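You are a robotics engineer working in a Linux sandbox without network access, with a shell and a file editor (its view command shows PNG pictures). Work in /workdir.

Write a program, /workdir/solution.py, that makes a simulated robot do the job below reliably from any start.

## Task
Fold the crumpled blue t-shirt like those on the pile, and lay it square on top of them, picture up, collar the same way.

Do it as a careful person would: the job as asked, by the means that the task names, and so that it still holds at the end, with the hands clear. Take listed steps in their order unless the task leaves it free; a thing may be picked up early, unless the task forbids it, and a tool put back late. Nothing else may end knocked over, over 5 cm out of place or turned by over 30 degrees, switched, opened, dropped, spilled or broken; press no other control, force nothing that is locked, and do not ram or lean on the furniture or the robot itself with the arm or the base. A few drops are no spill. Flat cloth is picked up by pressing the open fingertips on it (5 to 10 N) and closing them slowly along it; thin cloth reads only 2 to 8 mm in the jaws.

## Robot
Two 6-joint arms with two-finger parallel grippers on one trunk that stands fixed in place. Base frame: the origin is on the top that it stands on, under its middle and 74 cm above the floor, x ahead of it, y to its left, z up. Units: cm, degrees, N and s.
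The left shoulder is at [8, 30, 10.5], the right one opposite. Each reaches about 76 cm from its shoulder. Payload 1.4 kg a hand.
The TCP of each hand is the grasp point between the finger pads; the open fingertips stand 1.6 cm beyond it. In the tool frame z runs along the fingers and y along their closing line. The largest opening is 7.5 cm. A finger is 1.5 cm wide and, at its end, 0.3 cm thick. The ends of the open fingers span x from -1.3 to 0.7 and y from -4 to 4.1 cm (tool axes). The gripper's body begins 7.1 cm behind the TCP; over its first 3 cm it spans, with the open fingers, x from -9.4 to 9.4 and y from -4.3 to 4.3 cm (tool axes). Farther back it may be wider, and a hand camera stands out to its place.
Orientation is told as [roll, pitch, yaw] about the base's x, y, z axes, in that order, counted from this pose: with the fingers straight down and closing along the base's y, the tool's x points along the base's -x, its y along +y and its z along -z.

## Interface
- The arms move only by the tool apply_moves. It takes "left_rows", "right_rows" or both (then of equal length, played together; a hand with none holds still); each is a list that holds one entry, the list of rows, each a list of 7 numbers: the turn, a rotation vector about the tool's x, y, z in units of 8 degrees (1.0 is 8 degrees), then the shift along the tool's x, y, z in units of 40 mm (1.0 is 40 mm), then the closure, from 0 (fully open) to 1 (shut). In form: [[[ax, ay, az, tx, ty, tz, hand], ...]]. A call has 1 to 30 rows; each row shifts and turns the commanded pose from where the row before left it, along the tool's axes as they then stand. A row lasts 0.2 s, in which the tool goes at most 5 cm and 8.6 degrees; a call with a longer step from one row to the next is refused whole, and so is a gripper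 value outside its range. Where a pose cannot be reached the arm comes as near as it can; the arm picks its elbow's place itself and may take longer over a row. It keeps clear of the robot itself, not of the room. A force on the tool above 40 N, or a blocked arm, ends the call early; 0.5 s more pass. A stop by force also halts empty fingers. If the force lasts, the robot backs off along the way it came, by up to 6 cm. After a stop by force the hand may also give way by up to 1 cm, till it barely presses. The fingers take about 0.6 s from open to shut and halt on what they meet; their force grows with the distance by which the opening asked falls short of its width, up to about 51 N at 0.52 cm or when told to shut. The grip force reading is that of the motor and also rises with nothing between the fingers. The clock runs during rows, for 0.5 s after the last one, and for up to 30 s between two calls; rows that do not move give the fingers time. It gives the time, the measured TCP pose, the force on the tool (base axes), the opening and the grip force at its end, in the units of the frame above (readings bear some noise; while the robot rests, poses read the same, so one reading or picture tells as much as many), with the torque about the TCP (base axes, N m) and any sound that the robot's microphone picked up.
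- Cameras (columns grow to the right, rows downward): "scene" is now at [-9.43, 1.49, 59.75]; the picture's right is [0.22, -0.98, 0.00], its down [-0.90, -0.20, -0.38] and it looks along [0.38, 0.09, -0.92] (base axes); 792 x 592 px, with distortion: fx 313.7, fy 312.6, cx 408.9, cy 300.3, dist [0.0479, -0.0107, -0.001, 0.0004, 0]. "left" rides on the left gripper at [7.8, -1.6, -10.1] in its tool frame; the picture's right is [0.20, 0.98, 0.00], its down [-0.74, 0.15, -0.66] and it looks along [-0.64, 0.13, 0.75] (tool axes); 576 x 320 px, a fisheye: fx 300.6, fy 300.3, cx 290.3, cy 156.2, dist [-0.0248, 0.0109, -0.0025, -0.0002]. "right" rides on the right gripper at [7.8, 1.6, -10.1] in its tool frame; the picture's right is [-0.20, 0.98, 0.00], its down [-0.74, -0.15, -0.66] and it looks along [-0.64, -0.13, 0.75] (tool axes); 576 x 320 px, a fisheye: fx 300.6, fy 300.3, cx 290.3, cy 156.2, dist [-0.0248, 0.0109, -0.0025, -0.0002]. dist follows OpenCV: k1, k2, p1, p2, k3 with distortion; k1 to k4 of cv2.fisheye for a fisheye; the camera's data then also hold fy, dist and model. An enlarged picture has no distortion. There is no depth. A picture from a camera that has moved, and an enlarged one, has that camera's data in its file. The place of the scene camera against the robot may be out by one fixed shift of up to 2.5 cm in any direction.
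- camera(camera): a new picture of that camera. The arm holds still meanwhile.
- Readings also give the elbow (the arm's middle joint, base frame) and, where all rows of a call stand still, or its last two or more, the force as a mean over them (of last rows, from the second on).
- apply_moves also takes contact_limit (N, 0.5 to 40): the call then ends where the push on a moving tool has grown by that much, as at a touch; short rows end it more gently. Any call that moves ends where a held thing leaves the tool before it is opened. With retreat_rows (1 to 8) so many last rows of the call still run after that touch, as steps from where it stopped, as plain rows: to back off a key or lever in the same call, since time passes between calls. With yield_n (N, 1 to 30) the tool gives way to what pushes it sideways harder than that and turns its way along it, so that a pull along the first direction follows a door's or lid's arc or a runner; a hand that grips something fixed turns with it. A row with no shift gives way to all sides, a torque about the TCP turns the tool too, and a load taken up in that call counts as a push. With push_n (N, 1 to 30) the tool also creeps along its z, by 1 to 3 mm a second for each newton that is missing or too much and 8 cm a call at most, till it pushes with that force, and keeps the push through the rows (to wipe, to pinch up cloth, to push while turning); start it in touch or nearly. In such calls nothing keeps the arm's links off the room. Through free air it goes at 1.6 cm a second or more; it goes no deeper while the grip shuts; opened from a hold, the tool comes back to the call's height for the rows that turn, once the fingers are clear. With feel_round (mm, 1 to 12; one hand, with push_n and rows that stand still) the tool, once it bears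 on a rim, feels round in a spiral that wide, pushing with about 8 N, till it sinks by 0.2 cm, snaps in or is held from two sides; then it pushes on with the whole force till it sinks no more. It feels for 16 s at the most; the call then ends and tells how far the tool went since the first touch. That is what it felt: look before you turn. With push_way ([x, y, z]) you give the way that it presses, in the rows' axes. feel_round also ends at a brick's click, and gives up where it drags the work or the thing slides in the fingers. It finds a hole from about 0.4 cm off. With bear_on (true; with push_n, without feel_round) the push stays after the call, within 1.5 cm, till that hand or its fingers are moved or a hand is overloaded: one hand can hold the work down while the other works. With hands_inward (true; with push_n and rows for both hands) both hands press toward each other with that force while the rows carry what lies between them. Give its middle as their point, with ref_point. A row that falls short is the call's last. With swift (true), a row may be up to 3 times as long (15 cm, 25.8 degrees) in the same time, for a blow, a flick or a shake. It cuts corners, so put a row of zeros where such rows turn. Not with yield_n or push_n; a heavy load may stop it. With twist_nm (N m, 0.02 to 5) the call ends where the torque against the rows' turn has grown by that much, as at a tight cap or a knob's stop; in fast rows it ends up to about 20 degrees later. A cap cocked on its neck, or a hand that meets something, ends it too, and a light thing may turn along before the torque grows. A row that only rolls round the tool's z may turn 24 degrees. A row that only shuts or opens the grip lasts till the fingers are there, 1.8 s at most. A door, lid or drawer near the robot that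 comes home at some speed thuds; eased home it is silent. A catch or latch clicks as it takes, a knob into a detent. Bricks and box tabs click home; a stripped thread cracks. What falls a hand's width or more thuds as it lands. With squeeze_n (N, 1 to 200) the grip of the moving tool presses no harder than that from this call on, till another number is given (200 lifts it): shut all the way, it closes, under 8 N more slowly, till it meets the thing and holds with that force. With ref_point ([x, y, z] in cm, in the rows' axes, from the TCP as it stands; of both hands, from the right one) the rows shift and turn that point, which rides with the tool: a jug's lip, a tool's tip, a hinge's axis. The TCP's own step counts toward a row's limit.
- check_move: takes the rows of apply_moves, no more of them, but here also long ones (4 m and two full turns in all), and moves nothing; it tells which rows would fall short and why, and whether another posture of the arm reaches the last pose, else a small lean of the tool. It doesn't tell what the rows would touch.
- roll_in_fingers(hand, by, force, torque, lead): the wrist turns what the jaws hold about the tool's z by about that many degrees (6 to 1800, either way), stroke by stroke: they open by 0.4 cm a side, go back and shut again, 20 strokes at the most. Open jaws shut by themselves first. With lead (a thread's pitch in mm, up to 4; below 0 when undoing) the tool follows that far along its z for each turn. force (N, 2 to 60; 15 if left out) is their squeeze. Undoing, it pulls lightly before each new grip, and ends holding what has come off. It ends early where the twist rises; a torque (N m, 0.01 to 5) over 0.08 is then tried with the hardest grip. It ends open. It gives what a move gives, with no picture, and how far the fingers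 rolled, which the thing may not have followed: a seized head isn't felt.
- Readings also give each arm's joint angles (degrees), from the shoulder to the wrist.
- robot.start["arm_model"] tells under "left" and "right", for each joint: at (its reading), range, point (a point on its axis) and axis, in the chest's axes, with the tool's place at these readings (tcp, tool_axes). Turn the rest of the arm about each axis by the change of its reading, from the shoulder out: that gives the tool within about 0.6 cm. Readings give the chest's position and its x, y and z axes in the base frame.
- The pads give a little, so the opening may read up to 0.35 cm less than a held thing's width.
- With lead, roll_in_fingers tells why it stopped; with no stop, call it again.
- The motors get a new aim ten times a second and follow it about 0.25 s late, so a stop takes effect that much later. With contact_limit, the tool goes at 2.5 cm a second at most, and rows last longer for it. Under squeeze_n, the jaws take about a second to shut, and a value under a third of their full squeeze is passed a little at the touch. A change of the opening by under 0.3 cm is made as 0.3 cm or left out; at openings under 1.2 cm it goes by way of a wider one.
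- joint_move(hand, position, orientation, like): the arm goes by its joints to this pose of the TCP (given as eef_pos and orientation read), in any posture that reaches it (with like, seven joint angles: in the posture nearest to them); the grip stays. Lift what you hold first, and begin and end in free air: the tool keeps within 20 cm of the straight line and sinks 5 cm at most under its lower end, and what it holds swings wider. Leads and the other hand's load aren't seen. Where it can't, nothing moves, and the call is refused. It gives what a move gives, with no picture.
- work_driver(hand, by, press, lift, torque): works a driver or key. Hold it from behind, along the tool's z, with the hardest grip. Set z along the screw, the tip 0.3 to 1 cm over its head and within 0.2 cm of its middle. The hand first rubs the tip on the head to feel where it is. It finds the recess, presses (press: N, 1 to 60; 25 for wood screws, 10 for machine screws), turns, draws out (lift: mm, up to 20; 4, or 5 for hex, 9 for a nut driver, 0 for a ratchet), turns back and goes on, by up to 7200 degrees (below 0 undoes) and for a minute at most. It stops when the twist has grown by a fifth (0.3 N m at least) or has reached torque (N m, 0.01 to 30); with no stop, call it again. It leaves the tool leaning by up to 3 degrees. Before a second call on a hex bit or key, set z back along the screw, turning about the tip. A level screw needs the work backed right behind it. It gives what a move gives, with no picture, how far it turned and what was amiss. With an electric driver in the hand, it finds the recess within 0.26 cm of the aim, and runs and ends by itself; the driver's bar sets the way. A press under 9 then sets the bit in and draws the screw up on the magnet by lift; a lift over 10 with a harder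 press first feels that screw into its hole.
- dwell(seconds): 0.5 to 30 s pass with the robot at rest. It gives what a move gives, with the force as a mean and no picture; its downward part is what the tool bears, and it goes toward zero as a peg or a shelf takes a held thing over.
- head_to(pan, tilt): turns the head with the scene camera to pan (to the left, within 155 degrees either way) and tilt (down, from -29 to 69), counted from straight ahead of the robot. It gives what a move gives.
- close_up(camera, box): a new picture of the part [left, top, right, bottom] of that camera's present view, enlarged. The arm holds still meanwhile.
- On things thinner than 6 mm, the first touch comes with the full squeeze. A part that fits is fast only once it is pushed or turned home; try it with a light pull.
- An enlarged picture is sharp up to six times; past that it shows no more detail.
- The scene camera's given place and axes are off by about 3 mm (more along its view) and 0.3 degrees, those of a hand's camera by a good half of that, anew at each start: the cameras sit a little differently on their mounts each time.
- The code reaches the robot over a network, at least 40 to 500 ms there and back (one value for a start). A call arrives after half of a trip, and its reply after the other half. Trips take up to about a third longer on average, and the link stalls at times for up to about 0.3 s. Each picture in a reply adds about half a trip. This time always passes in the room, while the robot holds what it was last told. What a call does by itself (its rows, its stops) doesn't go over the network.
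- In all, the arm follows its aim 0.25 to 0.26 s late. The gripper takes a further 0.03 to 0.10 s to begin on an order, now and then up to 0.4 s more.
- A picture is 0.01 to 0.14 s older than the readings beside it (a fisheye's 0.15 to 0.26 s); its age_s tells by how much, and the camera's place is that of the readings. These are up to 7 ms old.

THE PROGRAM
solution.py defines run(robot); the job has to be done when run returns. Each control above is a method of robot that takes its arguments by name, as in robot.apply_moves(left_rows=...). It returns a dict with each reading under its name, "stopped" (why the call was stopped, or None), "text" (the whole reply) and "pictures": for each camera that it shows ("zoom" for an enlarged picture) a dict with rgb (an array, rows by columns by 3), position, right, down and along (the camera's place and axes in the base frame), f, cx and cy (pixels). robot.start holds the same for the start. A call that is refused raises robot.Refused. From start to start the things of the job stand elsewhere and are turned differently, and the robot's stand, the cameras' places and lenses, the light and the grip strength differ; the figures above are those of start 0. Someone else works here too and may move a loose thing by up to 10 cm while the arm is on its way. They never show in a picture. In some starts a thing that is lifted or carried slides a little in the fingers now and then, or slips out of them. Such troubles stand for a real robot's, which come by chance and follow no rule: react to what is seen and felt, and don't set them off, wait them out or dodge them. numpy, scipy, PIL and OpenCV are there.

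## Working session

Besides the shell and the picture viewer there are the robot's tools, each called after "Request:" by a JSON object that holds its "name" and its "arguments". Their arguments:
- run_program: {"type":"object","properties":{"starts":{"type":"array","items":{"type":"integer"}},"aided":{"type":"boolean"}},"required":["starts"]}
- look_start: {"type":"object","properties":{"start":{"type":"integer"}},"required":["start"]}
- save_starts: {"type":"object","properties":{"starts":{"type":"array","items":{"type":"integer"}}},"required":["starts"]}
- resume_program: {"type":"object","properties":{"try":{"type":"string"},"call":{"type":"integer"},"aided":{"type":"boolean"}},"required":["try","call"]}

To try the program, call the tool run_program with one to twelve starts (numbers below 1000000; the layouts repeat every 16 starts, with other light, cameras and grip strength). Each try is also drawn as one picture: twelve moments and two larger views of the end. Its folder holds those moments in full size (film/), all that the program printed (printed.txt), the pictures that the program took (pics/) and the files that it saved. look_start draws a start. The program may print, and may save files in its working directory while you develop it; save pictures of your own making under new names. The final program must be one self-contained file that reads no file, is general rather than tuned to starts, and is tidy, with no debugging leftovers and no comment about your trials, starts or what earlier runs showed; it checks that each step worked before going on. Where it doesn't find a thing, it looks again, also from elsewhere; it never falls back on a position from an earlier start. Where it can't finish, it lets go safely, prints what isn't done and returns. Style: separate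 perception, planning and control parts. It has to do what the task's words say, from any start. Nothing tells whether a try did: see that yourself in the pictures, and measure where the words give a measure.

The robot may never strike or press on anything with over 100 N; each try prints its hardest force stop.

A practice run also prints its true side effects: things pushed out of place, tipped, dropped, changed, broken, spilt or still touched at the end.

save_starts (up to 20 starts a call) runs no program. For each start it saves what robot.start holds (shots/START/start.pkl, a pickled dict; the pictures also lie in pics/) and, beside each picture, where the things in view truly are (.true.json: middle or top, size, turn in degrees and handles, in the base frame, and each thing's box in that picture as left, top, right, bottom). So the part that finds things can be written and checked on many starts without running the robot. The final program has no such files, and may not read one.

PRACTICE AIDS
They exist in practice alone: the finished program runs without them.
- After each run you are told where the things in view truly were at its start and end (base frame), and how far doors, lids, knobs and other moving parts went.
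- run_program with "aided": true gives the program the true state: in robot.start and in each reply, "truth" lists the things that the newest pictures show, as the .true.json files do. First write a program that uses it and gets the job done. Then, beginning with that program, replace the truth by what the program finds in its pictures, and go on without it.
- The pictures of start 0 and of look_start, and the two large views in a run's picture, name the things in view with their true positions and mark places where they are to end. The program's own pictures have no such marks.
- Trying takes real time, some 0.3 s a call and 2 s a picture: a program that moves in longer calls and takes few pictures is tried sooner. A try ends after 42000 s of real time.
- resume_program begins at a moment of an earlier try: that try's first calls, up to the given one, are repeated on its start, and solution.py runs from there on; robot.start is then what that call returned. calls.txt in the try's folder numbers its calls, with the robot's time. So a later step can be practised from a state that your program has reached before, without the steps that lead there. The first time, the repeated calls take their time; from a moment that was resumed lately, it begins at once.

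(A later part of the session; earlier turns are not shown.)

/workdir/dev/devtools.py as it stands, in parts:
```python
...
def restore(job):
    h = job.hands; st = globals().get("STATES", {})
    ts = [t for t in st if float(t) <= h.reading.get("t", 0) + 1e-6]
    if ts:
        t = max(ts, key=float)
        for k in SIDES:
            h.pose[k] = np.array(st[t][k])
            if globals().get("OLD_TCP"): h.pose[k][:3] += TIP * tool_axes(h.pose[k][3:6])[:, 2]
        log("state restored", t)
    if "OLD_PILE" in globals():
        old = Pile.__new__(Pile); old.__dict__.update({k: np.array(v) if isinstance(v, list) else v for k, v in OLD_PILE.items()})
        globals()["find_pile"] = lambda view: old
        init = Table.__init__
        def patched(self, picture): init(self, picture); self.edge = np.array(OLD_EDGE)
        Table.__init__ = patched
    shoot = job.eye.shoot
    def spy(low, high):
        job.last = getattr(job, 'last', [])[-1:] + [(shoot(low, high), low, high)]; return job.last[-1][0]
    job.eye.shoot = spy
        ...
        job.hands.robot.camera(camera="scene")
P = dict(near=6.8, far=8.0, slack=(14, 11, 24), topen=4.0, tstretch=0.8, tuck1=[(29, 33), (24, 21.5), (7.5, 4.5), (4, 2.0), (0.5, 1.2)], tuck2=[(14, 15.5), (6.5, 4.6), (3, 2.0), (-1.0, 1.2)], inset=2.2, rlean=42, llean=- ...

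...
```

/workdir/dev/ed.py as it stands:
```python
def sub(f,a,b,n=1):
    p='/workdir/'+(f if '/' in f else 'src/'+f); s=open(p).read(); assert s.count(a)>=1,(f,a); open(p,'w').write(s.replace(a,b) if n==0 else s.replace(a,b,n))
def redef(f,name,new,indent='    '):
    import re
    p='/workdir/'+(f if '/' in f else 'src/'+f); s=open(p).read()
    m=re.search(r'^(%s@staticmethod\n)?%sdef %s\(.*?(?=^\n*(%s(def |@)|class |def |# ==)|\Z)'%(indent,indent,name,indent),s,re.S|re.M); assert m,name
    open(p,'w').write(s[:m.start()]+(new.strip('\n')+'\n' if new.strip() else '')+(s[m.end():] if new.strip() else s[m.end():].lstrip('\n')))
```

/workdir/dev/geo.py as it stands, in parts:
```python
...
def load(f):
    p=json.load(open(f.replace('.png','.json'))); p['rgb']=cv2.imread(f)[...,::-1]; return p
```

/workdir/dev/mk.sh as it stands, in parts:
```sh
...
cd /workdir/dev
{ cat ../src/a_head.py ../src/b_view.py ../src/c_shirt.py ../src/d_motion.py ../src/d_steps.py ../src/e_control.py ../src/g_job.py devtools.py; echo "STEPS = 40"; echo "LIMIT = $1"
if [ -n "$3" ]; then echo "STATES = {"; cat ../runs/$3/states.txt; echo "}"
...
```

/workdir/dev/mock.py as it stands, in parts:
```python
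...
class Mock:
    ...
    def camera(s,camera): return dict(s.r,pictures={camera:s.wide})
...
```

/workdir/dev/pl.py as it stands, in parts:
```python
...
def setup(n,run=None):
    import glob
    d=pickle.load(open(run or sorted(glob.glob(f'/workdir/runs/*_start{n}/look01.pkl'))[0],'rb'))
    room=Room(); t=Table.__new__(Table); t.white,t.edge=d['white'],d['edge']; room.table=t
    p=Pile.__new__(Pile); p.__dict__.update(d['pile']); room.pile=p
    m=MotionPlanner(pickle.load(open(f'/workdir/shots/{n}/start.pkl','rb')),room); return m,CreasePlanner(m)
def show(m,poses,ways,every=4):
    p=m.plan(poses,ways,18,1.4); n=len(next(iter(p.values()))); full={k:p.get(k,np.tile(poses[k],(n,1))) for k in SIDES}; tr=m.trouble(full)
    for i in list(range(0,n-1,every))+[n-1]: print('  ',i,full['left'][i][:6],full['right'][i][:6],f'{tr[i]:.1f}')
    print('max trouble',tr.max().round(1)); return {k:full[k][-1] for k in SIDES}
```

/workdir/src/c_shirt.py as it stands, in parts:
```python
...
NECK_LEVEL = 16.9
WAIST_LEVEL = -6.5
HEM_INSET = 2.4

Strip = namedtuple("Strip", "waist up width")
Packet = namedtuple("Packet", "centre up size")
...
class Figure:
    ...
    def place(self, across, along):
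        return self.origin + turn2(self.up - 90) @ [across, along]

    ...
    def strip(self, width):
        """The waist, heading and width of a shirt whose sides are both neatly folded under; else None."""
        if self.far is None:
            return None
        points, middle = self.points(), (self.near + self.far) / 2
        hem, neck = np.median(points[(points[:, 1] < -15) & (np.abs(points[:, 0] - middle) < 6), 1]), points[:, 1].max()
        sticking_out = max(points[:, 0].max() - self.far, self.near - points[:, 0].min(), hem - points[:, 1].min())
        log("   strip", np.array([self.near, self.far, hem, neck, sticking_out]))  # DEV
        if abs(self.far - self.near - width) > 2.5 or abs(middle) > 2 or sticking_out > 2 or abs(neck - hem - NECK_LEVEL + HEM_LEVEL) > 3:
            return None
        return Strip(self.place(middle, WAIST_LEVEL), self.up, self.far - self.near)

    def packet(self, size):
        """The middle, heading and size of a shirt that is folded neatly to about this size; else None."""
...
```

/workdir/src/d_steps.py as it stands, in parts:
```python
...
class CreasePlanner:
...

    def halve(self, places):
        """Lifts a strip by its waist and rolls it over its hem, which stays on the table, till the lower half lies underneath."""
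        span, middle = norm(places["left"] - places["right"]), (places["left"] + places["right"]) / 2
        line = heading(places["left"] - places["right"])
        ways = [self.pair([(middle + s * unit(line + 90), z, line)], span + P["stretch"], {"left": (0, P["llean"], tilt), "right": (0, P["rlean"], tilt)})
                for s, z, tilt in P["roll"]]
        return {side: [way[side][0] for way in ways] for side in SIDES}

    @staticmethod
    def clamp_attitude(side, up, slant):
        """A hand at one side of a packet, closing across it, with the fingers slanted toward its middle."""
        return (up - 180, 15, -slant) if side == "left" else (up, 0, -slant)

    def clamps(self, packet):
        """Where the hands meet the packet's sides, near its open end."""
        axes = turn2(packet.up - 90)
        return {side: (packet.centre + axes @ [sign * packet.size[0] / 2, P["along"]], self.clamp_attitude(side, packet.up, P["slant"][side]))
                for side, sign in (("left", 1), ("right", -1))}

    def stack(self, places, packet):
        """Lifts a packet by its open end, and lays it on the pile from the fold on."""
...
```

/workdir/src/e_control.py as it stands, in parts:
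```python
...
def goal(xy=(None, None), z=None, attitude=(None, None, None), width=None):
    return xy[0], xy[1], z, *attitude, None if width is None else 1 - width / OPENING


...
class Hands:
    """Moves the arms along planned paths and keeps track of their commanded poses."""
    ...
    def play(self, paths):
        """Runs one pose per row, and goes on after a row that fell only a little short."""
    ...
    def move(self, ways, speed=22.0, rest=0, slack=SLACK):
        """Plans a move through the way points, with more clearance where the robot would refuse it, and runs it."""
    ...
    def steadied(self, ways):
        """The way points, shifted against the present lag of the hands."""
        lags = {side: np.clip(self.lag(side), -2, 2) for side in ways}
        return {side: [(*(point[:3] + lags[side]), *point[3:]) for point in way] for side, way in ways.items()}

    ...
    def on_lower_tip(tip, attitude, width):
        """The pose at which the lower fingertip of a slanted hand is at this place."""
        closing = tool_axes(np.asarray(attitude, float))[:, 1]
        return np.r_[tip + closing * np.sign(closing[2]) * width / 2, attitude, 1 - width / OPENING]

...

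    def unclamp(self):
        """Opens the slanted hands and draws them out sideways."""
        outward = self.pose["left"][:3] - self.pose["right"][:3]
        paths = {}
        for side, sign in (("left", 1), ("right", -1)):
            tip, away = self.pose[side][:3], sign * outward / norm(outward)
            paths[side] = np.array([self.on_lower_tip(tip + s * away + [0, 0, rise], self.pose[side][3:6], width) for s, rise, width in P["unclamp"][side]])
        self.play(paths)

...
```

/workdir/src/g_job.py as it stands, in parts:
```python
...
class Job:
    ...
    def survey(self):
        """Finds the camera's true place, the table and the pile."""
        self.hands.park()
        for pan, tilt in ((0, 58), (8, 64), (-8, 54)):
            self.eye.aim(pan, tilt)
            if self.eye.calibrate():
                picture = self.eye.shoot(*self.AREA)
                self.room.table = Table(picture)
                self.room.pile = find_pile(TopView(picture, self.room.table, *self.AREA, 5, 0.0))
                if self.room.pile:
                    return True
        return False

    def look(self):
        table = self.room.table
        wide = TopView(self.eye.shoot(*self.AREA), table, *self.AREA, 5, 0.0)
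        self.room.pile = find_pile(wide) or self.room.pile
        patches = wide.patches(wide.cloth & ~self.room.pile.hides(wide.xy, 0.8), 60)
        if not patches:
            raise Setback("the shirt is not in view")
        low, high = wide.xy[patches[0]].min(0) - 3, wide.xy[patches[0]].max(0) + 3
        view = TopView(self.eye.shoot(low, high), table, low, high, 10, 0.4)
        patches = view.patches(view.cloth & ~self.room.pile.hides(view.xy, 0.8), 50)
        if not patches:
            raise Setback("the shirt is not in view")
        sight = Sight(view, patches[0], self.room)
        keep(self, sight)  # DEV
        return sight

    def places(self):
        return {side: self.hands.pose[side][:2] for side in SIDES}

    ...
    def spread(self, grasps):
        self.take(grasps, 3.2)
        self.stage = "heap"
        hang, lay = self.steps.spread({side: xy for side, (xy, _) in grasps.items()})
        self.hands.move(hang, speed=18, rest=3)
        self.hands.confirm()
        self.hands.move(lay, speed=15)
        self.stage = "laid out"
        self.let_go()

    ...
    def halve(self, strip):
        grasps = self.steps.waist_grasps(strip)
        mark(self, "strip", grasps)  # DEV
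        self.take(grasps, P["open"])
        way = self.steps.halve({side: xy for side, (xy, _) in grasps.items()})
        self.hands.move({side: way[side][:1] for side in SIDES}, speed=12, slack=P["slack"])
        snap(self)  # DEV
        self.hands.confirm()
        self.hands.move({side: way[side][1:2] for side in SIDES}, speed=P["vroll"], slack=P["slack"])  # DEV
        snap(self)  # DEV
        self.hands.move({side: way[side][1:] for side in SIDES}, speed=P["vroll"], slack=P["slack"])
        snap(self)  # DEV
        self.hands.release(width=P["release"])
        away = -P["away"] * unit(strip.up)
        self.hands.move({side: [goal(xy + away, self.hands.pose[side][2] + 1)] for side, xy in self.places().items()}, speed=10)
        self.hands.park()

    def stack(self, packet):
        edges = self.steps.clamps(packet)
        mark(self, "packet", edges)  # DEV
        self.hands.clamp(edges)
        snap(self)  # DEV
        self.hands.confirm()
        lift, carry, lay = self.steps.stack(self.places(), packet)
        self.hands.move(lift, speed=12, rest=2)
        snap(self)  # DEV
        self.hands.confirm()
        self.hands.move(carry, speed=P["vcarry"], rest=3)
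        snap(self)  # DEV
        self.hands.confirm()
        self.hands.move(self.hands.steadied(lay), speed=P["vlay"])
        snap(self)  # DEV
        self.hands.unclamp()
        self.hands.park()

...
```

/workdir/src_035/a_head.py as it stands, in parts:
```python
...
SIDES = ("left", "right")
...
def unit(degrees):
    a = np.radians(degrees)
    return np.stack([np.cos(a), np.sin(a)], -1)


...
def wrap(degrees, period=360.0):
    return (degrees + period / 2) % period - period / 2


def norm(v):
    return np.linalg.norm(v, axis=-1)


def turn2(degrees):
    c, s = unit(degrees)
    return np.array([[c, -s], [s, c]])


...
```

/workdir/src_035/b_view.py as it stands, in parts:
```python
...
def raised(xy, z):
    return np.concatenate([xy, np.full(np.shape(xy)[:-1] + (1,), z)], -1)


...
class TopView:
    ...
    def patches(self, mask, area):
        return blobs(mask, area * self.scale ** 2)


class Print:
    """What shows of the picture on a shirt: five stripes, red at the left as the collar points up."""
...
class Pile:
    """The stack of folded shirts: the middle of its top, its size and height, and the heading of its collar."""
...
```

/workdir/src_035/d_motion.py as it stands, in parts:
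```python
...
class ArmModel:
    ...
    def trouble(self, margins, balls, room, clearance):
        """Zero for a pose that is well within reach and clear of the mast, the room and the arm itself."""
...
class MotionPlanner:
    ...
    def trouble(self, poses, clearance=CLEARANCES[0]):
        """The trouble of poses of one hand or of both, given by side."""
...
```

```bash
cd /workdir; cat dev/sum.sh dev/lg.sh dev/pl.py dev/ed.py dev/see.py dev/hemnow.py dev/zoom.py dev/per.py dev/mont.py dev/res.py; cat /tmp/m2.py /tmp/r.py
```

```text
#!/bin/bash
for r in $(ls -d /workdir/runs/$1* | sort -V); do echo "$(basename $r): $(grep -E '^==|SETBACK' $r/log.txt | sed -E 's/\{.*\} t//; s/== //; s/SETBACK/!/' | tr '\n' '|' | cut -c1-400)"; done
#!/bin/bash
grep -E "^\[|H\[|strip|^==|SETBACK|RESULT|audit|CHECK|TEXT" /workdir/runs/$1/log.txt | sed -E 's/w=[0-9]+ //; s/ +/ /g; s/e\[[^]]*\]//g; s/np.float64//g; s/array//g' | cut -c1-${2:-150}
import sys,pickle,time
exec(''.join(open('/workdir/src/'+f).read() for f in ('a_head.py','b_view.py','c_shirt.py','d_motion.py','d_steps.py','e_control.py')))
np.set_printoptions(precision=1,suppress=True,linewidth=200)
def setup(n,run=None):
    import glob
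    d=pickle.load(open(run or sorted(glob.glob(f'/workdir/runs/*_start{n}/look01.pkl'))[0],'rb'))
    room=Room(); t=Table.__new__(Table); t.white,t.edge=d['white'],d['edge']; room.table=t
    p=Pile.__new__(Pile); p.__dict__.update(d['pile']); room.pile=p
    m=MotionPlanner(pickle.load(open(f'/workdir/shots/{n}/start.pkl','rb')),room); return m,CreasePlanner(m)
def show(m,poses,ways,every=4):
    p=m.plan(poses,ways,18,1.4); n=len(next(iter(p.values()))); full={k:p.get(k,np.tile(poses[k],(n,1))) for k in SIDES}; tr=m.trouble(full)
    for i in list(range(0,n-1,every))+[n-1]: print('  ',i,full['left'][i][:6],full['right'][i][:6],f'{tr[i]:.1f}')
    print('max trouble',tr.max().round(1)); return {k:full[k][-1] for k in SIDES}
def sub(f,a,b,n=1):
    p='/workdir/'+(f if '/' in f else 'src/'+f); s=open(p).read(); assert s.count(a)>=1,(f,a); open(p,'w').write(s.replace(a,b) if n==0 else s.replace(a,b,n))
def redef(f,name,new,indent='    '):
    import re
    p='/workdir/'+(f if '/' in f else 'src/'+f); s=open(p).read()
    m=re.search(r'^(%s@staticmethod\n)?%sdef %s\(.*?(?=^\n*(%s(def |@)|class |def |# ==)|\Z)'%(indent,indent,name,indent),s,re.S|re.M); assert m,name
    open(p,'w').write(s[:m.start()]+(new.strip('\n')+'\n' if new.strip() else '')+(s[m.end():] if new.strip() else s[m.end():].lstrip('\n')))
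# see.py cols scale  run_glob[:looks] ...   montage of looks with marks
exec(open('/workdir/dev/per.py').read())
def log(*a): pass
LOW,HIGH=np.array([2.,-38]),np.array([66.,46])
def objs(d):
    room=Room(); t=Table.__new__(Table); t.white,t.edge=d['white'],d['edge']; room.table=t
    p=Pile.__new__(Pile); p.__dict__.update(d['pile']); room.pile=p; return room
def sight_of(d):
    room=objs(d); pic,low,high=d['pics'][-1]
    v=TopView(pic,room.table,low,high,10,0.4)
    ps=v.patches(v.cloth&~room.pile.hides(v.xy,0.8),50)
    return Sight(v,ps[0],room),room
def marks(run):
    m={}
    if os.path.exists(run+'/marks.txt'):
        for l in open(run+'/marks.txt'):
            k,label,g=json.loads(l); m.setdefault(k,[]).append((label,g))
    return m
def tile(f,scale=5):
    d=pickle.load(open(f,'rb')); run=os.path.dirname(f); k=int(f[-6:-4]); s,room=sight_of(d)
    v=TopView(d['pics'][0][0],room.table,LOW,HIGH,scale,0.4); im=img(v)
    z=TopView(d['pics'][-1][0],room.table,LOW,HIGH,scale,0.4); lo,hi=d['pics'][-1][1:]
    m=((v.xy>lo)&(v.xy<hi)).all(-1); im[m]=img(z)[m]
    im=np.ascontiguousarray((255*(im/255.)**0.7).astype(np.uint8))
    for p,st,fr in zip(s.outline.points[::2],s.outline.stitch[::2],s.free[::2]):
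        if st>0.03: cv2.circle(im,px(v,p),1,(0,255,255),-1)
    t=d.get('truth')
    if t:
        for i,c in enumerate(t['own_corners']): cv2.circle(im,px(v,c),3,(0,0,255) if i<2 else (0,160,0),-1)
        cv2.circle(im,px(v,t['neck']),3,(255,255,255),-1)
    lab=''
    for label,g in marks(run).get(k,[]):
        lab+=' '+label
        for side,(x,y,yaw,*_) in g.items():
            col=(255,0,255) if side=='left' else (0,140,255); c=np.array([x,y]); u=unit(yaw+90)*1.8
            cv2.line(im,px(v,c-u),px(v,c+u),col,2); cv2.line(im,px(v,c),px(v,c+unit(yaw)*1.5),col,1)
    return im,f"{run.split('/')[-1].replace('_start','s')} #{k}{lab} t{d['t']:.0f}"
if __name__=='__main__':
    files=[]
    for a in sys.argv[3:]:
        pat,_,ks=a.partition(':')
        for run in sorted(glob.glob('/workdir/runs/'+pat),key=lambda r:[int(x) for x in re.findall(r'\d+',r)]):
            fs=sorted(glob.glob(run+'/look*.pkl'))
            if ks: fs=[fs[int(k)-(int(k)>0)] for k in ks.split(',') if len(fs)>=abs(int(k))]
            files+=fs
    ts=[tile(f,float(sys.argv[2])) for f in files]
    sheet([t[0] for t in ts],int(sys.argv[1]),1.0,[t[1] for t in ts])
import sys
args=sys.argv[1:]; sys.argv=sys.argv[:1]
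exec(open('/workdir/dev/zoom.py').read().split("if __name__=='__main__':\n    cols")[0].replace("args=sys.argv[1:]; sys.argv=sys.argv[:1]",""))
ims=[];names=[]
for f in files_of(args[2:]):
    im,lab=tile(f,float(args[1])); d=pickle.load(open(f,'rb')); s,room=sight_of(d); h=s.hem()
    if h is not None:
        v=TopView(d['pics'][0][0],room.table,LOW,HIGH,float(args[1]),0.4); cv2.line(im,px(v,h[0]),px(v,h[1]),(0,255,0),2)
    ims.append(im); names.append(lab)
sheet(ims,int(args[0]),1.0,names)
# zoom.py cols scale low_x low_y high_x high_y run:looks ...
import sys
args=sys.argv[1:]; sys.argv=sys.argv[:1]
src=open('/workdir/dev/see.py').read().split("if __name__")[0]; exec(src)
def files_of(args):
    files=[]
    for a in args:
        pat,_,ks=a.partition(':')
        for run in sorted(glob.glob('/workdir/runs/'+pat),key=lambda r:[int(x) for x in re.findall(r'\d+',r)]):
            fs=sorted(glob.glob(run+'/look*.pkl'))
            if ks: fs=[fs[int(k)-(int(k)>0)] for k in ks.split(',') if len(fs)>=abs(int(k))]
            files+=fs
    return files
def name(f): return f.split('/')[-2].replace('_start','s')+'#'+f[-6:-4]
if __name__=='__main__':
    cols,scale=int(args[0]),float(args[1]); lo,hi=np.array(args[2:4],float),np.array(args[4:6],float)
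    ims=[];names=[]
    for f in files_of(args[6:]):
        d=pickle.load(open(f,'rb')); room=objs(d)
        v=TopView(d['pics'][0][0],room.table,lo,hi,scale,0.4); im=img(v,330)
        z=TopView(d['pics'][-1][0],room.table,lo,hi,scale,0.4); l,h=d['pics'][-1][1:]
        m=((v.xy>l)&(v.xy<h)).all(-1); im[m]=img(z,330)[m]
        t=d.get('truth')
        if t:
            for i,c in enumerate(t['own_corners']): cv2.circle(im,px(v,c),3,(0,0,255) if i<2 else (0,160,0),-1)
        ims.append(im); names.append(name(f))
    sheet(ims,cols,1.0,names)
import sys,glob,os,json,time,pickle,re; sys.path.insert(0,'/workdir/dev')
from geo import load
exec(''.join(open('/workdir/src/'+f).read() for f in ('a_head.py','b_view.py','c_shirt.py') if os.path.exists('/workdir/src/'+f)))
np.set_printoptions(precision=2,suppress=True,linewidth=200)
def ld(f):
    p=load(f); return {k:(np.array(v) if isinstance(v,list) else v) for k,v in p.items()}
def img(v,gain=220): return np.ascontiguousarray(np.clip(v.colour[...,::-1]*gain,0,255).astype(np.uint8))
def edge(im,m,col): im[m&~morph(m,cv2.MORPH_ERODE,1)]=col
def px(v,p): return tuple(int(round(q)) for q in ((np.asarray(p)[:2]-v.low)*v.scale)[::-1])
def sheet(ims,cols,f=1.0,names=None):
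    ims=[np.ascontiguousarray(i[::-1,::-1]) for i in ims]
    if names:
        for i,n in zip(ims,names): cv2.putText(i,str(n),(3,int(14/f)),0,.45/f,(0,255,255),max(1,int(1/f+.3)))
    while len(ims)%cols: ims.append(0*ims[0])
    cv2.imwrite('/workdir/pics/t.png',cv2.resize(np.vstack([np.hstack(ims[i:i+cols]) for i in range(0,len(ims),cols)]),None,fx=f,fy=f,interpolation=cv2.INTER_AREA))
import sys,cv2,numpy as np,glob
def mont(files,cols=3,w=520,out='/workdir/pics/t.png'):
    ims=[]
    for f in files:
        im=cv2.imread(f) if isinstance(f,str) else f
        h=int(im.shape[0]*w/im.shape[1]); im=cv2.resize(im,(w,h),interpolation=cv2.INTER_AREA)
        if isinstance(f,str): cv2.putText(im,'/'.join(f.split('/')[-3:]).replace('/pics','').replace('.png',''),(3,14),0,.45,(0,255,255),1)
        ims.append(im)
    rows=[]
    for i in range(0,len(ims),cols):
        r=ims[i:i+cols]; h=max(x.shape[0] for x in r)
        r=[cv2.copyMakeBorder(x,0,h-x.shape[0],0,0,0) for x in r]+[np.zeros((h,w,3),np.uint8)]*(cols-len(r))
        rows.append(np.hstack(r))
    cv2.imwrite(out,np.vstack(rows))
if __name__=='__main__':
    mont(sys.argv[3:],int(sys.argv[1]),int(sys.argv[2]))
import sys,glob,cv2,numpy as np,re
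sys.path.insert(0,'/workdir/dev'); from mont import mont
fs=[]
for pat in sys.argv[3:]:
  for r in sorted(glob.glob('/workdir/runs/'+pat),key=lambda r:[int(x) for x in re.findall(r'\d+',r)]):
    if 'RESULT' not in open(r+'/log.txt').read(): continue
    fs+=[sorted(glob.glob(r+'/pics/*zoom.png'))[-1]]
    if sys.argv[1] in '24': fs+=sorted(glob.glob(r+'/pics/*right.png'))[-2:]+sorted(glob.glob(r+'/pics/*left.png'))[-1:]
mont(fs,int(sys.argv[1]),int(sys.argv[2]))
import sys,os,runpy,pickle,numpy as np
sys.path.insert(0,'/workdir/dev'); import mock
os.makedirs('/tmp/mock',exist_ok=True); os.chdir('/tmp/mock'); os.system('rm -f *')
g=runpy.run_path('/workdir/solution.py')
A='/workdir/runs/035_start5/pics/'
import glob
z=sorted(glob.glob(A+'*zoom.png'))
r=mock.Mock(5,['/workdir/runs/025_start5/pics/005_zoom.png',z[14]])
job=g['Job'](r); g['restore'](job); job.survey(); job.advance()
job.stack(g['Packet'](np.array([26.,-3.]),90.,np.array([17.,22.5])))
os.system("grep -v '   H' log.txt | sed 's/ e\\[[^]]*\\]//g; s/ F[-0-9.]*//g' | cut -c1-170")
exec(open('/workdir/dev/pl.py').read())
import re
exec(re.search(r'^P = dict.*$',open('/workdir/dev/devtools.py').read(),re.M).group(0)); exec(open('/workdir/dev/x.py').read())
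for n in (5,0,8):
    m,c=setup(n); print('=====',n)
    st=Strip(np.array([26.,3.5]),90.,16.5); g=c.waist_grasps(st)
    poses={k:np.r_[g[k][0],0,g[k][1],1] for k in SIDES}
    if n==5: poses=show(m,poses,c.halve({k:g[k][0] for k in SIDES}),4)
    pk=Packet(np.array([26.,-3.]),90.,np.array([17.,22.5])); e=c.clamps(pk); print(e)
    poses={k:np.r_[e[k][0]+(3 if k=='right' else -3)*unit(0),0,e[k][1],1] for k in SIDES}; print('trouble',m.trouble(poses))
    for w in c.stack({k:poses[k][:2] for k in SIDES},pk): poses=show(m,poses,w,8)
```

```bash
cd /workdir; python3 dev/mont.py 3 520 runs/037_start5/pics/{148_zoom,153_right,154_left,158_right,159_left,160_scene,168_right,169_left,170_scene,176_zoom,179_right,183_right}.png
```

```text
(no output)
```

View /workdir/pics/t.png

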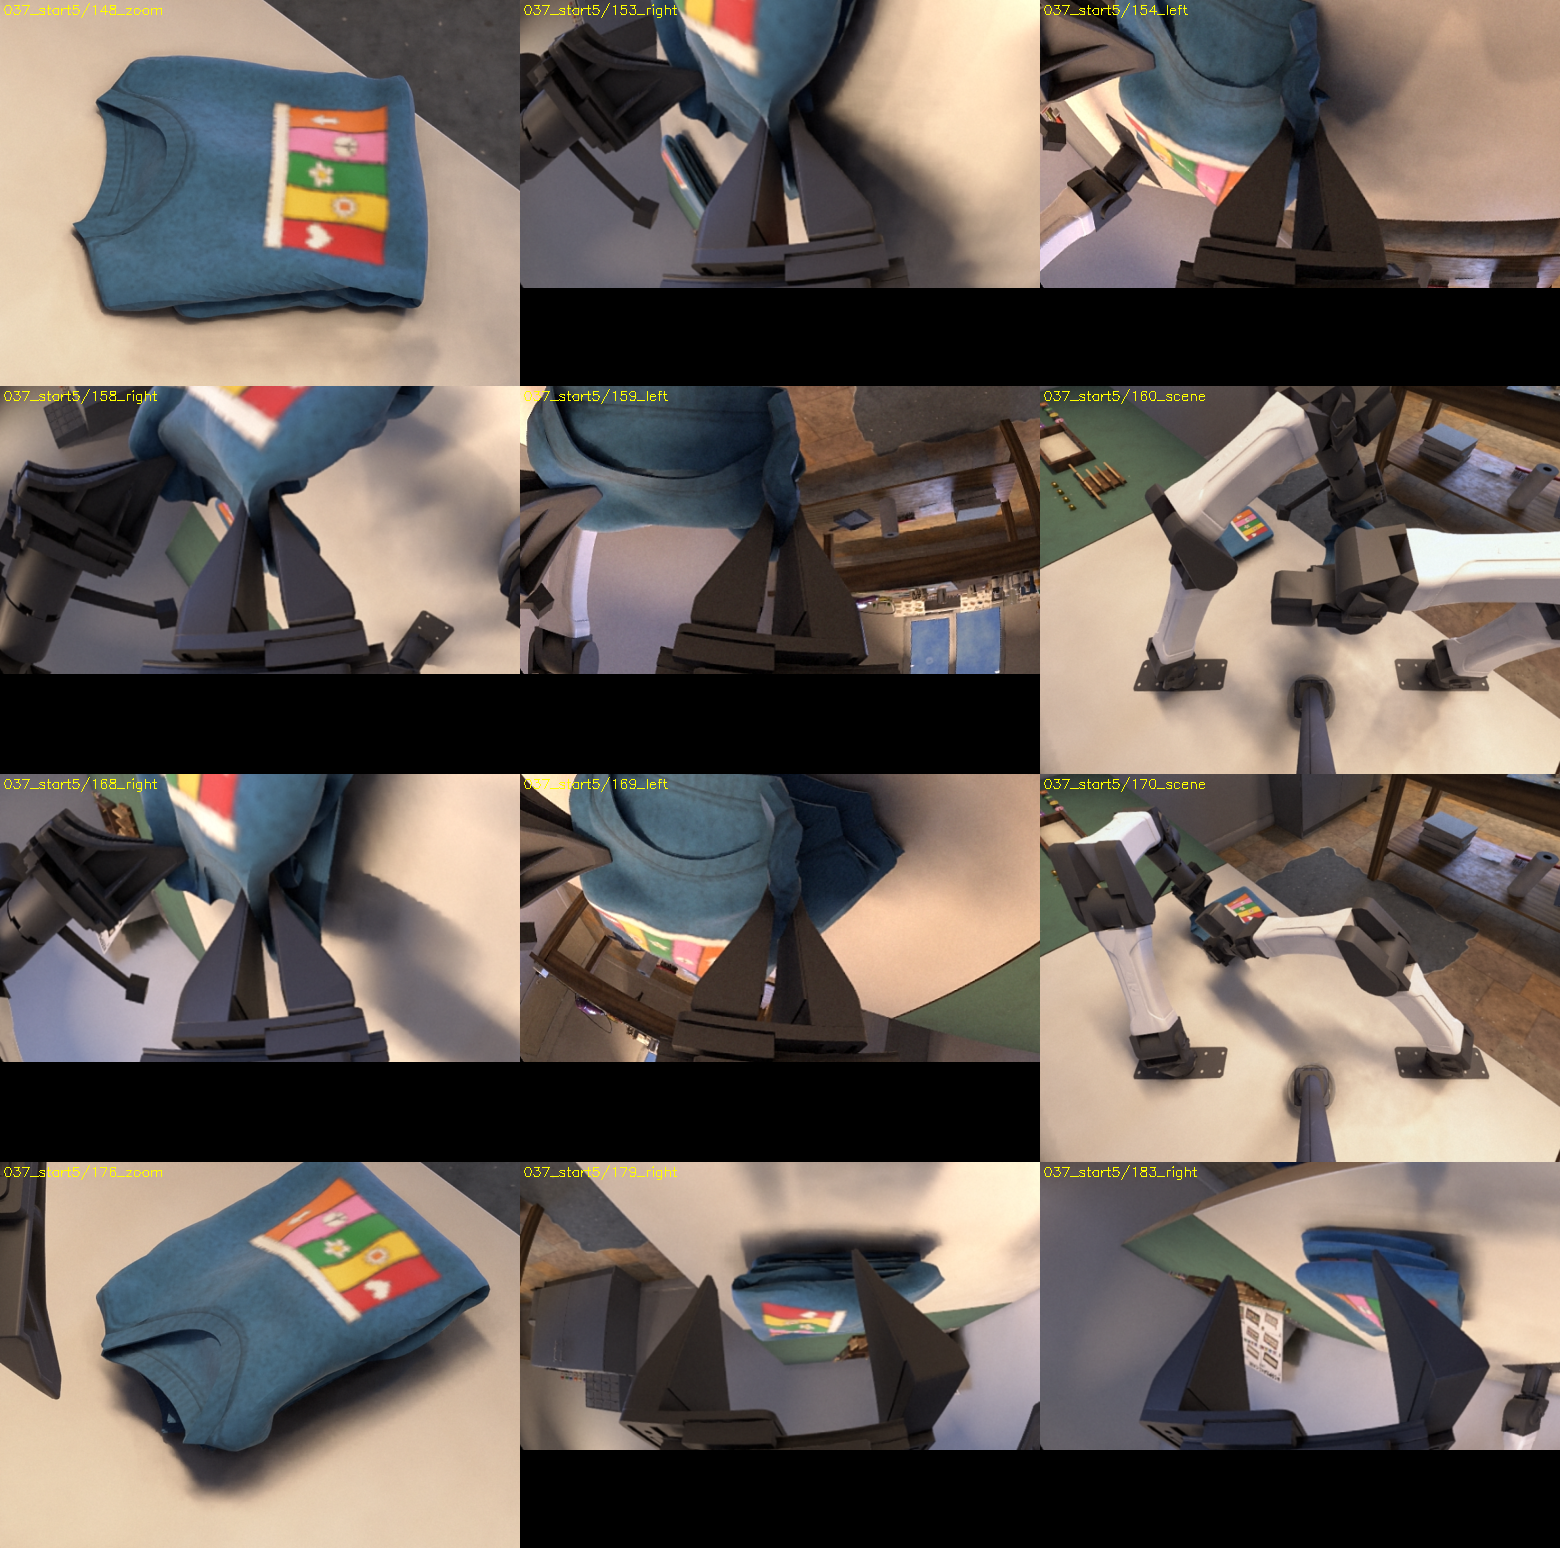

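```bash
cd /workdir; cp -r src src_037; grep -n -E "^(14[0-9]|15[0-2]) " runs/037_start5/calls.txt | cut -c1-120; python3 - <<'E'
import pickle,numpy as np
np.set_printoptions(precision=1,suppress=True,linewidth=200)
for k in (1,2,3):
    d=pickle.load(open(f'runs/037_start5/look0{k}.pkl','rb')); print(d['truth'])
print(d['pile'])
E
tail -20 runs/037_start5/printed.txt | cut -c1-600; head -30 runs/037_start5/calls.txt | cut -c1-100
```

```text
140:140 195.9 s camera
141:141 196.0 s camera
142:142 196.3 s check_move
143:143 199.3 s apply_moves
144:144 199.4 s camera
145:145 199.5 s camera
146:146 199.7 s camera
147:147 201.5 s apply_moves
148:148 201.8 s check_move
149:149 206.6 s apply_moves
150:150 206.6 s close_up
151:151 206.8 s close_up
152:152 206.9 s close_up
{'name': 'blue t-shirt', 'centre': [26.2, 5.4, 1.0], 'corners': [[18.4, 24.6, 0.4], [17.1, -17.3, 1.1], [34.7, -17.5, 0.0], [34.4, 24.0, 0.8]], 'top_z': 3.1, 'own_corners': [[24.3, -16.5, 0.2], [30.1, -18.0, 0.2], [29.2, 15.1, 1.5], [29.1, 14.5, 0.1]], 'lies_open': 0.5, 'neck': [27.1, 25.6, 0.2]}
{'name': 'blue t-shirt', 'centre': [25.3, -6.4, 1.4], 'corners': [[16.2, 4.6, 0.9], [16.0, -15.6, 1.2], [33.1, -16.3, 1.9], [35.5, 2.9, 1.0]], 'top_z': 3.8, 'own_corners': [[21.8, 1.8, 0.4], [31.4, 2.4, 0.7], [27.8, -1.6, 1.2], [24.0, -1.2, 1.4]], 'lies_open': 0.29, 'neck': [27.0, 5.0, 0.2]}
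{'name': 'blue t-shirt', 'centre': [46.9, 22.6, 5.6], 'corners': [[34.0, 28.1, 4.6], [46.9, 9.3, 5.5], [59.9, 21.1, 6.4], [45.1, 35.8, 6.2]], 'top_z': 8.3, 'own_corners': [[38.8, 25.7, 5.4], [44.4, 32.7, 4.6], [45.5, 26.5, 5.0], [43.3, 24.6, 5.3]], 'lies_open': 0.27, 'neck': [38.7, 30.7, 4.3]}
{'up': 137.36569004196826, 'axes': array([[ 0.7, -0.7],
       [ 0.7,  0.7]]), 'height': 4.2, 'print_centre': array([49.8, 21.3]), 'centre': array([46.3, 25.1]), 'size': array([18.1, 22.5]), 'shadow': array([[ -0.7,  -0.7,  43.3],
       [ -0.4,  -0.9,  33.3],
       [ -1. ,   0. ,  35.4],
       [ -1. ,   0.3,  26.5],
       [ -0.3,   0.9, -21.1],
       [ -0.7,   0.7,   4.5],
       [  0. ,   1. , -39.2],
       [  0.7,   0.8, -61.9],
       [  1. ,  -0. , -62.4],
       [  0.8,   0.6, -65.1],
       [  0.8,  -0.6, -36.2],
       [  0.8,  -0.6, -32.2],
       [  0.7,  -0.7, -27.3],
       [  0.7,  -0.7, -30.4],
       [ -0. ,  -1. ,  12.8],
       [  0.6,  -0.8, -20.3],
       [  0.4,  -0.9, -11. ],
       [  0.8,   0.6, -66.4],
       [  0.9,   0.4, -67.4],
       [  0.7,   0.7, -63.2],
       [  0.7,   0.7, -64.1],
       [  0.3,  -0.9,  -3.5],
       [  0.2,  -1. ,   0.5]])}
1 0.1 s check_move
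2 2.3 s apply_moves
3 3.0 s joint_move
4 3.8 s joint_move
5 5.0 s head_to
6 5.0 s camera
7 5.2 s close_up
8 5.5 s close_up
9 5.8 s close_up
10 6.0 s close_up
11 6.2 s check_move
12 10.5 s apply_moves
13 10.6 s check_move
14 13.2 s apply_moves
15 13.9 s check_move
16 19.1 s apply_moves
17 19.9 s check_move
18 24.5 s apply_moves
19 24.6 s close_up
20 24.8 s close_up
21 25.0 s check_move
22 28.4 s apply_moves
23 28.5 s check_move
24 31.1 s apply_moves
25 31.8 s check_move
26 36.3 s apply_moves
27 37.3 s apply_moves
28 38.2 s check_move
29 42.4 s apply_moves
30 43.8 s apply_moves
```

```bash
cd /workdir; ls -d src*; grep -E "17[0-9]\.[0-9] s|180\.[0-9] s" runs/037_start5/calls.txt; head -5 runs/037_start5/printed.txt | cut -c1-400
```

```text
src
src_026
src_030
src_035
src_037
src_old
115 170.2 s apply_moves
116 170.3 s camera
117 170.4 s camera
118 170.5 s camera
119 172.8 s apply_moves
120 173.0 s check_move
121 174.6 s apply_moves
122 175.0 s check_move
123 178.6 s apply_moves
124 178.7 s close_up
125 178.9 s close_up
126 179.3 s check_move
```

```bash
cd /workdir; python3 - <<'E'
exec(open('dev/ed.py').read())
redef('b_view.py','find_pile','''
def find_pile(view, known=None):
    """The small patch of cloth that shows its whole print; if the pile is known, one that lies near its last place."""
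    for cloth in view.patches(view.cloth, 250):
        picture = Print(view, cloth)
        if picture.whole:
            pile = Pile(view, cloth, picture)
            if pile.size.max() < 27 and pile.size[0] < 0.92 * pile.size[1] and (known is None or norm(pile.centre - known.centre) < 14):
                return pile
    return None
''',indent='')
sub('g_job.py','find_pile(wide) or','find_pile(wide, self.room.pile) or')
sub('dev/devtools.py','globals()["find_pile"] = lambda view: old','real = find_pile\n        globals()["find_pile"] = lambda view, known=None: real(view, known or old) or old')
sub('c_shirt.py','Strip = namedtuple("Strip", "waist up width")','Strip = namedtuple("Strip", "waist up width length")')
sub('c_shirt.py','return Strip(self.place(middle, WAIST_LEVEL), self.up, self.far - self.near)','return Strip(self.place(middle, (neck + hem) / 2 + P["waist"]), self.up, self.far - self.near, neck - hem)')
sub('c_shirt.py','WAIST_LEVEL = -6.5','WAIST_LEVEL = -5.6')
sub('d_steps.py','def halve(self, places):','def halve(self, places, length):')
sub('d_steps.py','for s, z, tilt in P["roll"]]','for s, z, tilt in np.multiply(P["roll"], (length / 2 + P["waist"]) / 20.7)]')
sub('g_job.py','in grasps.items()})\n        self.hands.move({side: way[side][:1]','in grasps.items()}, strip.length)\n        self.hands.move({side: way[side][:1]')
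redef('d_steps.py','clamp_attitude','''
    @staticmethod
    def clamp_attitude(side, up, slant):
        """A hand at a shoulder of a packet, with the fingers slanted toward its middle and closing in that direction."""
        return (up - 180 + P["splay"][side] if side == "left" else up - P["splay"][side]), P["clean"][side], -slant
''')
redef('d_steps.py','clamps','''
    def clamps(self, packet):
        """Where the fingertips are to hold all layers of a packet, near the corners of its open end."""
        corner = packet.size / 2 - P["bite"]
        return {side: (packet.centre + turn2(packet.up - 90) @ (corner * [sign, 1]), self.clamp_attitude(side, packet.up, P["slant"][side]))
                for side, sign in (("left", 1), ("right", -1))}
''')
redef('d_steps.py','stack','''
    def stack(self, packet):
        """Lifts a packet by its open end, and lays it on the pile from the fold on."""
        pile, corner = self.room.pile, packet.size / 2 - P["bite"] + [P["widen"], 0]
        up, drop = packet.up + wrap(pile.up - packet.up), packet.size[1] - P["bite"][1]

        def station(centre, up, s, z, slants):
            return {side: goal(centre + turn2(up - 90) @ [sign * corner[0], corner[1] + s], z, self.clamp_attitude(side, up, slant))
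                    for side, sign, slant in zip(SIDES, (1, -1), slants)}

        lift = [station(packet.centre, packet.up, -3, 10, P["hang"]), station(packet.centre, packet.up, -8, drop + 5.5, P["hang"])]
        carry = [station(pile.centre, up, 3.5 - drop, pile.height + drop + 2, P["hang"])]
        lay = [station(pile.centre, up, s, pile.height + z, P["lay"]) for s, z in ((5 - drop, drop - 2), (-3.5, 5.5), (0, P["low"]))]
        return [{side: [stop[side] for stop in part] for side in SIDES} for part in (lift, carry, lay)]
''')
redef('e_control.py','clamp','''
    def clamp(self, bites):
        """Scoops up an edge with the lower finger of each slanted hand, till the tips meet at side -> (xy, attitude)."""
        def pose(side, behind, rise=0.0):
            xy, attitude = bites[side]
            tip = raised(xy - behind * unit(attitude[0] - 90), rise - 0.45 - 0.013 * norm(xy - self.planner.models[side].base))
            return self.on_lower_tip(tip, attitude, min(6.5, 1.1 * behind / np.cos(np.radians(attitude[2]))))

        self.move({side: [pose(side, 6.0, rise) for rise in (9.5, 3.0)] for side in SIDES})
        steps = [(6.0, 1.2), (6.0, 0.3)] + [(behind, 0.0) for behind in np.arange(5.7, 0.5, -0.7)] + [(0.3, 0.2), (0.0, 0.3), (0.0, 0.3)]
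        paths = {side: np.array([pose(side, *step) for step in steps]) for side in SIDES}
        self.play({side: np.vstack([np.linspace(self.pose[side], path[0], 4)[1:-1], path]) for side, path in paths.items()})
''')
redef('e_control.py','unclamp','''
    def unclamp(self):
        """Opens the slanted hands and draws their lower fingers out from under the cloth."""
        self.play({side: np.array([self.on_lower_tip(pose[:3] + raised(behind * unit(pose[3] + 90), rise), pose[3:6], width)
                                   for behind, rise, width in P["unclamp"]]) for side, pose in self.pose.items()})
''')
sub('g_job.py','self.steps.stack(self.places(), packet)','self.steps.stack(packet)')
sub('g_job.py','self.hands.move(self.hands.steadied(lay), speed=P["vlay"])','self.hands.move(self.hands.steadied(lay), speed=P["vlay"], rest=2)')
sub('g_job.py','''        self.hands.move({side: way[side][1:2] for side in SIDES}, speed=P["vroll"], slack=P["slack"])  # DEV
        snap(self)  # DEV
''','')
sub('dev/devtools.py','''P = dict(''','''P = dict(vroll=10, away=4, roll=[(9, 16.8, 0), (2, 17.2, 0), (-4.5, 15.6, 0), (-10.5, 11, 0), (-14.5, 5.5, 0), (-17, 2.5, 0)], waist=-0.3, bite=np.array([2.8, 5.0]), splay=dict(left=50, right=40), clean=dict(left=0, right=0), slant=dict(left=28, right=28), hang=(15, 20), lay=(35, 40), low=1.3, widen=0.6, unclamp=[(0.2, 0, 1.5), (0.6, 0, 3), (1.5, 0, 4), (2.8, 0, 4), (4, 0.2, 4), (5, 0.8, 4)], ''')
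sub('dev/devtools.py',' lift=22, carry=[(12, 22)], lay=[(11.5, 20), (8.5, 16.5), (-6, 4.2), (-8.8, 3.2)], vlift=14,','')
E
cat > dev/x.py <<'E'
P.update(stop=("loose", "hem", "apex", "tuck"))
def snap(job):
    job.hands.robot.camera(camera="right"); job.hands.robot.camera(camera="left")
E
cat > /tmp/r.py <<'E'
exec(open('/workdir/dev/pl.py').read())
import re
exec(re.search(r'^P = dict.*$',open('/workdir/dev/devtools.py').read(),re.M).group(0)); exec(open('/workdir/dev/x.py').read())
for n in (5,0,8):
    m,c=setup(n); print('=====',n)
    pk=Packet(np.array([26.,-5.]),90.,np.array([18.,22.5])); e=c.clamps(pk); print(e)
    for back,w in ((6,6.5),(0,0)):
        poses={k:Hands.on_lower_tip(raised(e[k][0]-back*unit(e[k][1][0]-90),0.),e[k][1],w) for k in SIDES}; print('trouble',m.trouble(poses),[m.trouble({k:poses[k]}) for k in SIDES])
    for w in c.stack(pk): poses=show(m,poses,w,8)
E
python3 /tmp/r.py
```

```text
===== 5
{'left': (array([32.2,  1.2]), (-40.0, 0, -28)), 'right': (array([19.8,  1.2]), (50.0, 0, -28))}
trouble 9.908005950358652 [np.float64(0.0), np.float64(0.0)]
trouble 2.578117707874361 [np.float64(0.0), np.float64(0.0)]
   0 [ 32.2   1.    0.7 -41.   -1.  -27.1] [ 19.8   1.    0.7  50.5   1.8 -27.5] 1.6
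   8 [ 32.8  -6.4  22.1 -37.1  23.1 -24.9] [ 19.2  -6.4  22.1  54.8  21.4 -13.6] 0.0
   9 [ 32.8  -6.8  23.  -37.4  22.4 -24.4] [ 19.2  -6.8  23.   55.1  22.6 -13.7] 0.0
max trouble 1.6
   0 [ 33.4  -5.9  23.  -36.   22.8 -24.8] [ 19.9  -6.2  23.   56.4  23.3 -13.7] 0.0
   8 [ 49.   14.6  23.5  -4.7  28.2 -25.9] [ 38.2   7.9  23.5  86.4  26.8 -31.4] 0.0
   13 [ 56.7  24.7  23.7   8.   30.4 -32. ] [ 47.3  14.9  23.7 104.2  23.2 -46. ] 0.0
max trouble 0.0
   0 [ 56.6  24.9  23.2   9.1  29.1 -33.2] [ 47.2  15.   23.2 103.9  21.4 -46.8] 0.0
   8 [ 47.   34.    6.2   7.4   1.7 -34.9] [ 37.6  24.1   6.2 105.   13.1 -42.5] 0.0
   9 [ 46.6  34.4   5.5   7.1   1.  -35. ] [ 37.2  24.5   5.5 104.7  13.  -40.4] 0.0
max trouble 0.0
===== 0
{'left': (array([32.2,  1.2]), (-40.0, 0, -28)), 'right': (array([19.8,  1.2]), (50.0, 0, -28))}
trouble 9.863667485943413 [np.float64(0.0), np.float64(0.0)]
trouble 2.552521786600453 [np.float64(0.0), np.float64(0.0)]
   0 [ 32.2   1.    0.8 -40.8  -0.8 -27.6] [ 19.8   1.    0.8  50.4   1.6 -27.1] 1.4
   8 [ 32.8  -6.4  22.1 -37.   22.1 -25.1] [ 19.2  -6.4  22.1  54.7  21.2 -13.7] 0.0
   9 [ 32.8  -6.8  23.  -36.9  21.9 -25.1] [ 19.2  -6.8  23.   55.3  22.6 -13.8] 0.0
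max trouble 1.4
   0 [ 33.4  -5.9  23.  -35.3  22.6 -25.2] [ 20.   -6.2  23.   57.2  22.7 -14.4] 0.0
   8 [ 49.1  15.2  23.6   0.8  29.4 -28.3] [ 38.8   7.4  23.6  92.3  22.7 -34.1] 0.0
   11 [ 53.3  20.9  23.7   7.8  22.9 -33.5] [ 43.8  11.1  23.7  99.2  16.3 -41.5] 0.0
max trouble 0.0
   0 [ 53.1  21.   23.    8.   21.  -35. ] [ 43.6  11.3  23.   99.4  14.8 -42.4] 0.0
   8 [ 43.3  30.6   5.5   6.9   1.9 -35. ] [ 33.8  20.9   5.5 101.3  10.5 -39.9] 0.0
max trouble 0.0
===== 8
{'left': (array([32.2,  1.2]), (-40.0, 0, -28)), 'right': (array([19.8,  1.2]), (50.0, 0, -28))}
trouble 9.819303037742475 [np.float64(0.0), np.float64(0.0)]
trouble 2.546461575639932 [np.float64(0.0), np.float64(0.0)]
   0 [ 32.2   1.1   0.7 -40.9  -1.  -27.2] [ 19.8   1.1   0.7  50.5   1.8 -27.6] 1.5
   8 [ 32.8  -6.4  22.1 -37.1  23.2 -24.9] [ 19.2  -6.4  22.1  54.7  21.4 -13.6] 0.0
   9 [ 32.8  -6.8  23.  -37.4  22.4 -24.4] [ 19.2  -6.8  23.   55.   22.6 -13.7] 0.0
max trouble 1.5
   0 [ 33.5  -5.9  23.  -36.4  22.3 -24.4] [ 19.9  -6.1  23.   56.   23.  -14.1] 0.0
   8 [ 50.2  15.   23.4  -8.8  31.4 -24.2] [ 39.    9.4  23.4  81.5  28.9 -31.8] 0.0
   16 [ 63.8  31.9  23.7  14.1  41.4 -36.5] [ 54.4  22.   23.7 103.6  21.  -72. ] 0.0
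max trouble 0.0
   0 [ 63.6  32.   23.   15.1  39.3 -38. ] [ 54.2  22.2  23.  104.4  20.4 -71.7] 0.0
   8 [ 54.3  41.    6.5  12.5  14.3 -34.7] [ 44.9  31.2   6.5 104.3  37.7 -47.8] 0.0
   10 [ 53.7  41.6   5.5  11.8  13.3 -34.8] [ 44.3  31.8   5.5 102.7  44.3 -42.6] 0.0
max trouble 0.0
```

```bash
cd /workdir; cat > /tmp/r2.py <<'E'
exec(open('/workdir/dev/pl.py').read())
import re
exec(re.search(r'^P = dict.*$',open('/workdir/dev/devtools.py').read(),re.M).group(0))
m,c=setup(5)
pk=Packet(np.array([26.,-5.]),90.,np.array([17.,22.5]))
for sl,sr,ll,lr,s in [(50,40,0,0,28),(40,30,0,0,28),(35,30,0,0,28),(35,25,0,0,28),(45,20,0,0,28),(25,40,0,0,28),(30,30,0,0,28),(40,35,0,8,28),(40,35,-5,8,28),(40,30,0,5,28),(40,30,0,5,35),(45,40,-8,12,30),(65,10,0,0,28),(15,60,0,0,28)]:
    P.update(splay=dict(left=sl,right=sr),clean=dict(left=ll,right=lr),slant=dict(left=s,right=s)); e=c.clamps(pk); o=[]
    for back,w in ((6,6.5),(3,3.7),(0,0)):
        poses={k:Hands.on_lower_tip(raised(e[k][0]-back*unit(e[k][1][0]-90),0.),e[k][1],w) for k in SIDES}; o+=[m.trouble(poses),sum(m.trouble({k:poses[k]}) for k in SIDES)]
    print(sl,sr,ll,lr,s,np.array(o))
E
python3 /tmp/r2.py
```

```text
50 40 0 0 28 [10.4  0.   5.   0.   3.1  0. ]
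40 30 0 0 28 [3.3 0.  2.4 0.  1.2 0. ]
35 30 0 0 28 [4.5 0.  3.8 0.  2.7 0. ]
35 25 0 0 28 [1.2 0.  1.3 0.  0.8 0. ]
45 20 0 0 28 [0. 0. 0. 0. 0. 0.]
25 40 0 0 28 [28.8  3.9 26.8  0.1 23.7  0. ]
30 30 0 0 28 [6.  0.2 5.5 0.  4.9 0. ]
40 35 0 8 28 [0. 0. 0. 0. 0. 0.]
40 35 -5 8 28 [0.4 0.2 0.1 0.  0.  0. ]
40 30 0 5 28 [0. 0. 0. 0. 0. 0.]
40 30 0 5 35 [0.1 0.1 0.  0.  0.  0. ]
45 40 -8 12 30 [1.4 1.4 0.  0.  0.  0. ]
65 10 0 0 28 [0.  0.  0.  0.  1.2 0. ]
15 60 0 0 28 [130.5  35.2 118.5   9.7  95.4   1.6]
```

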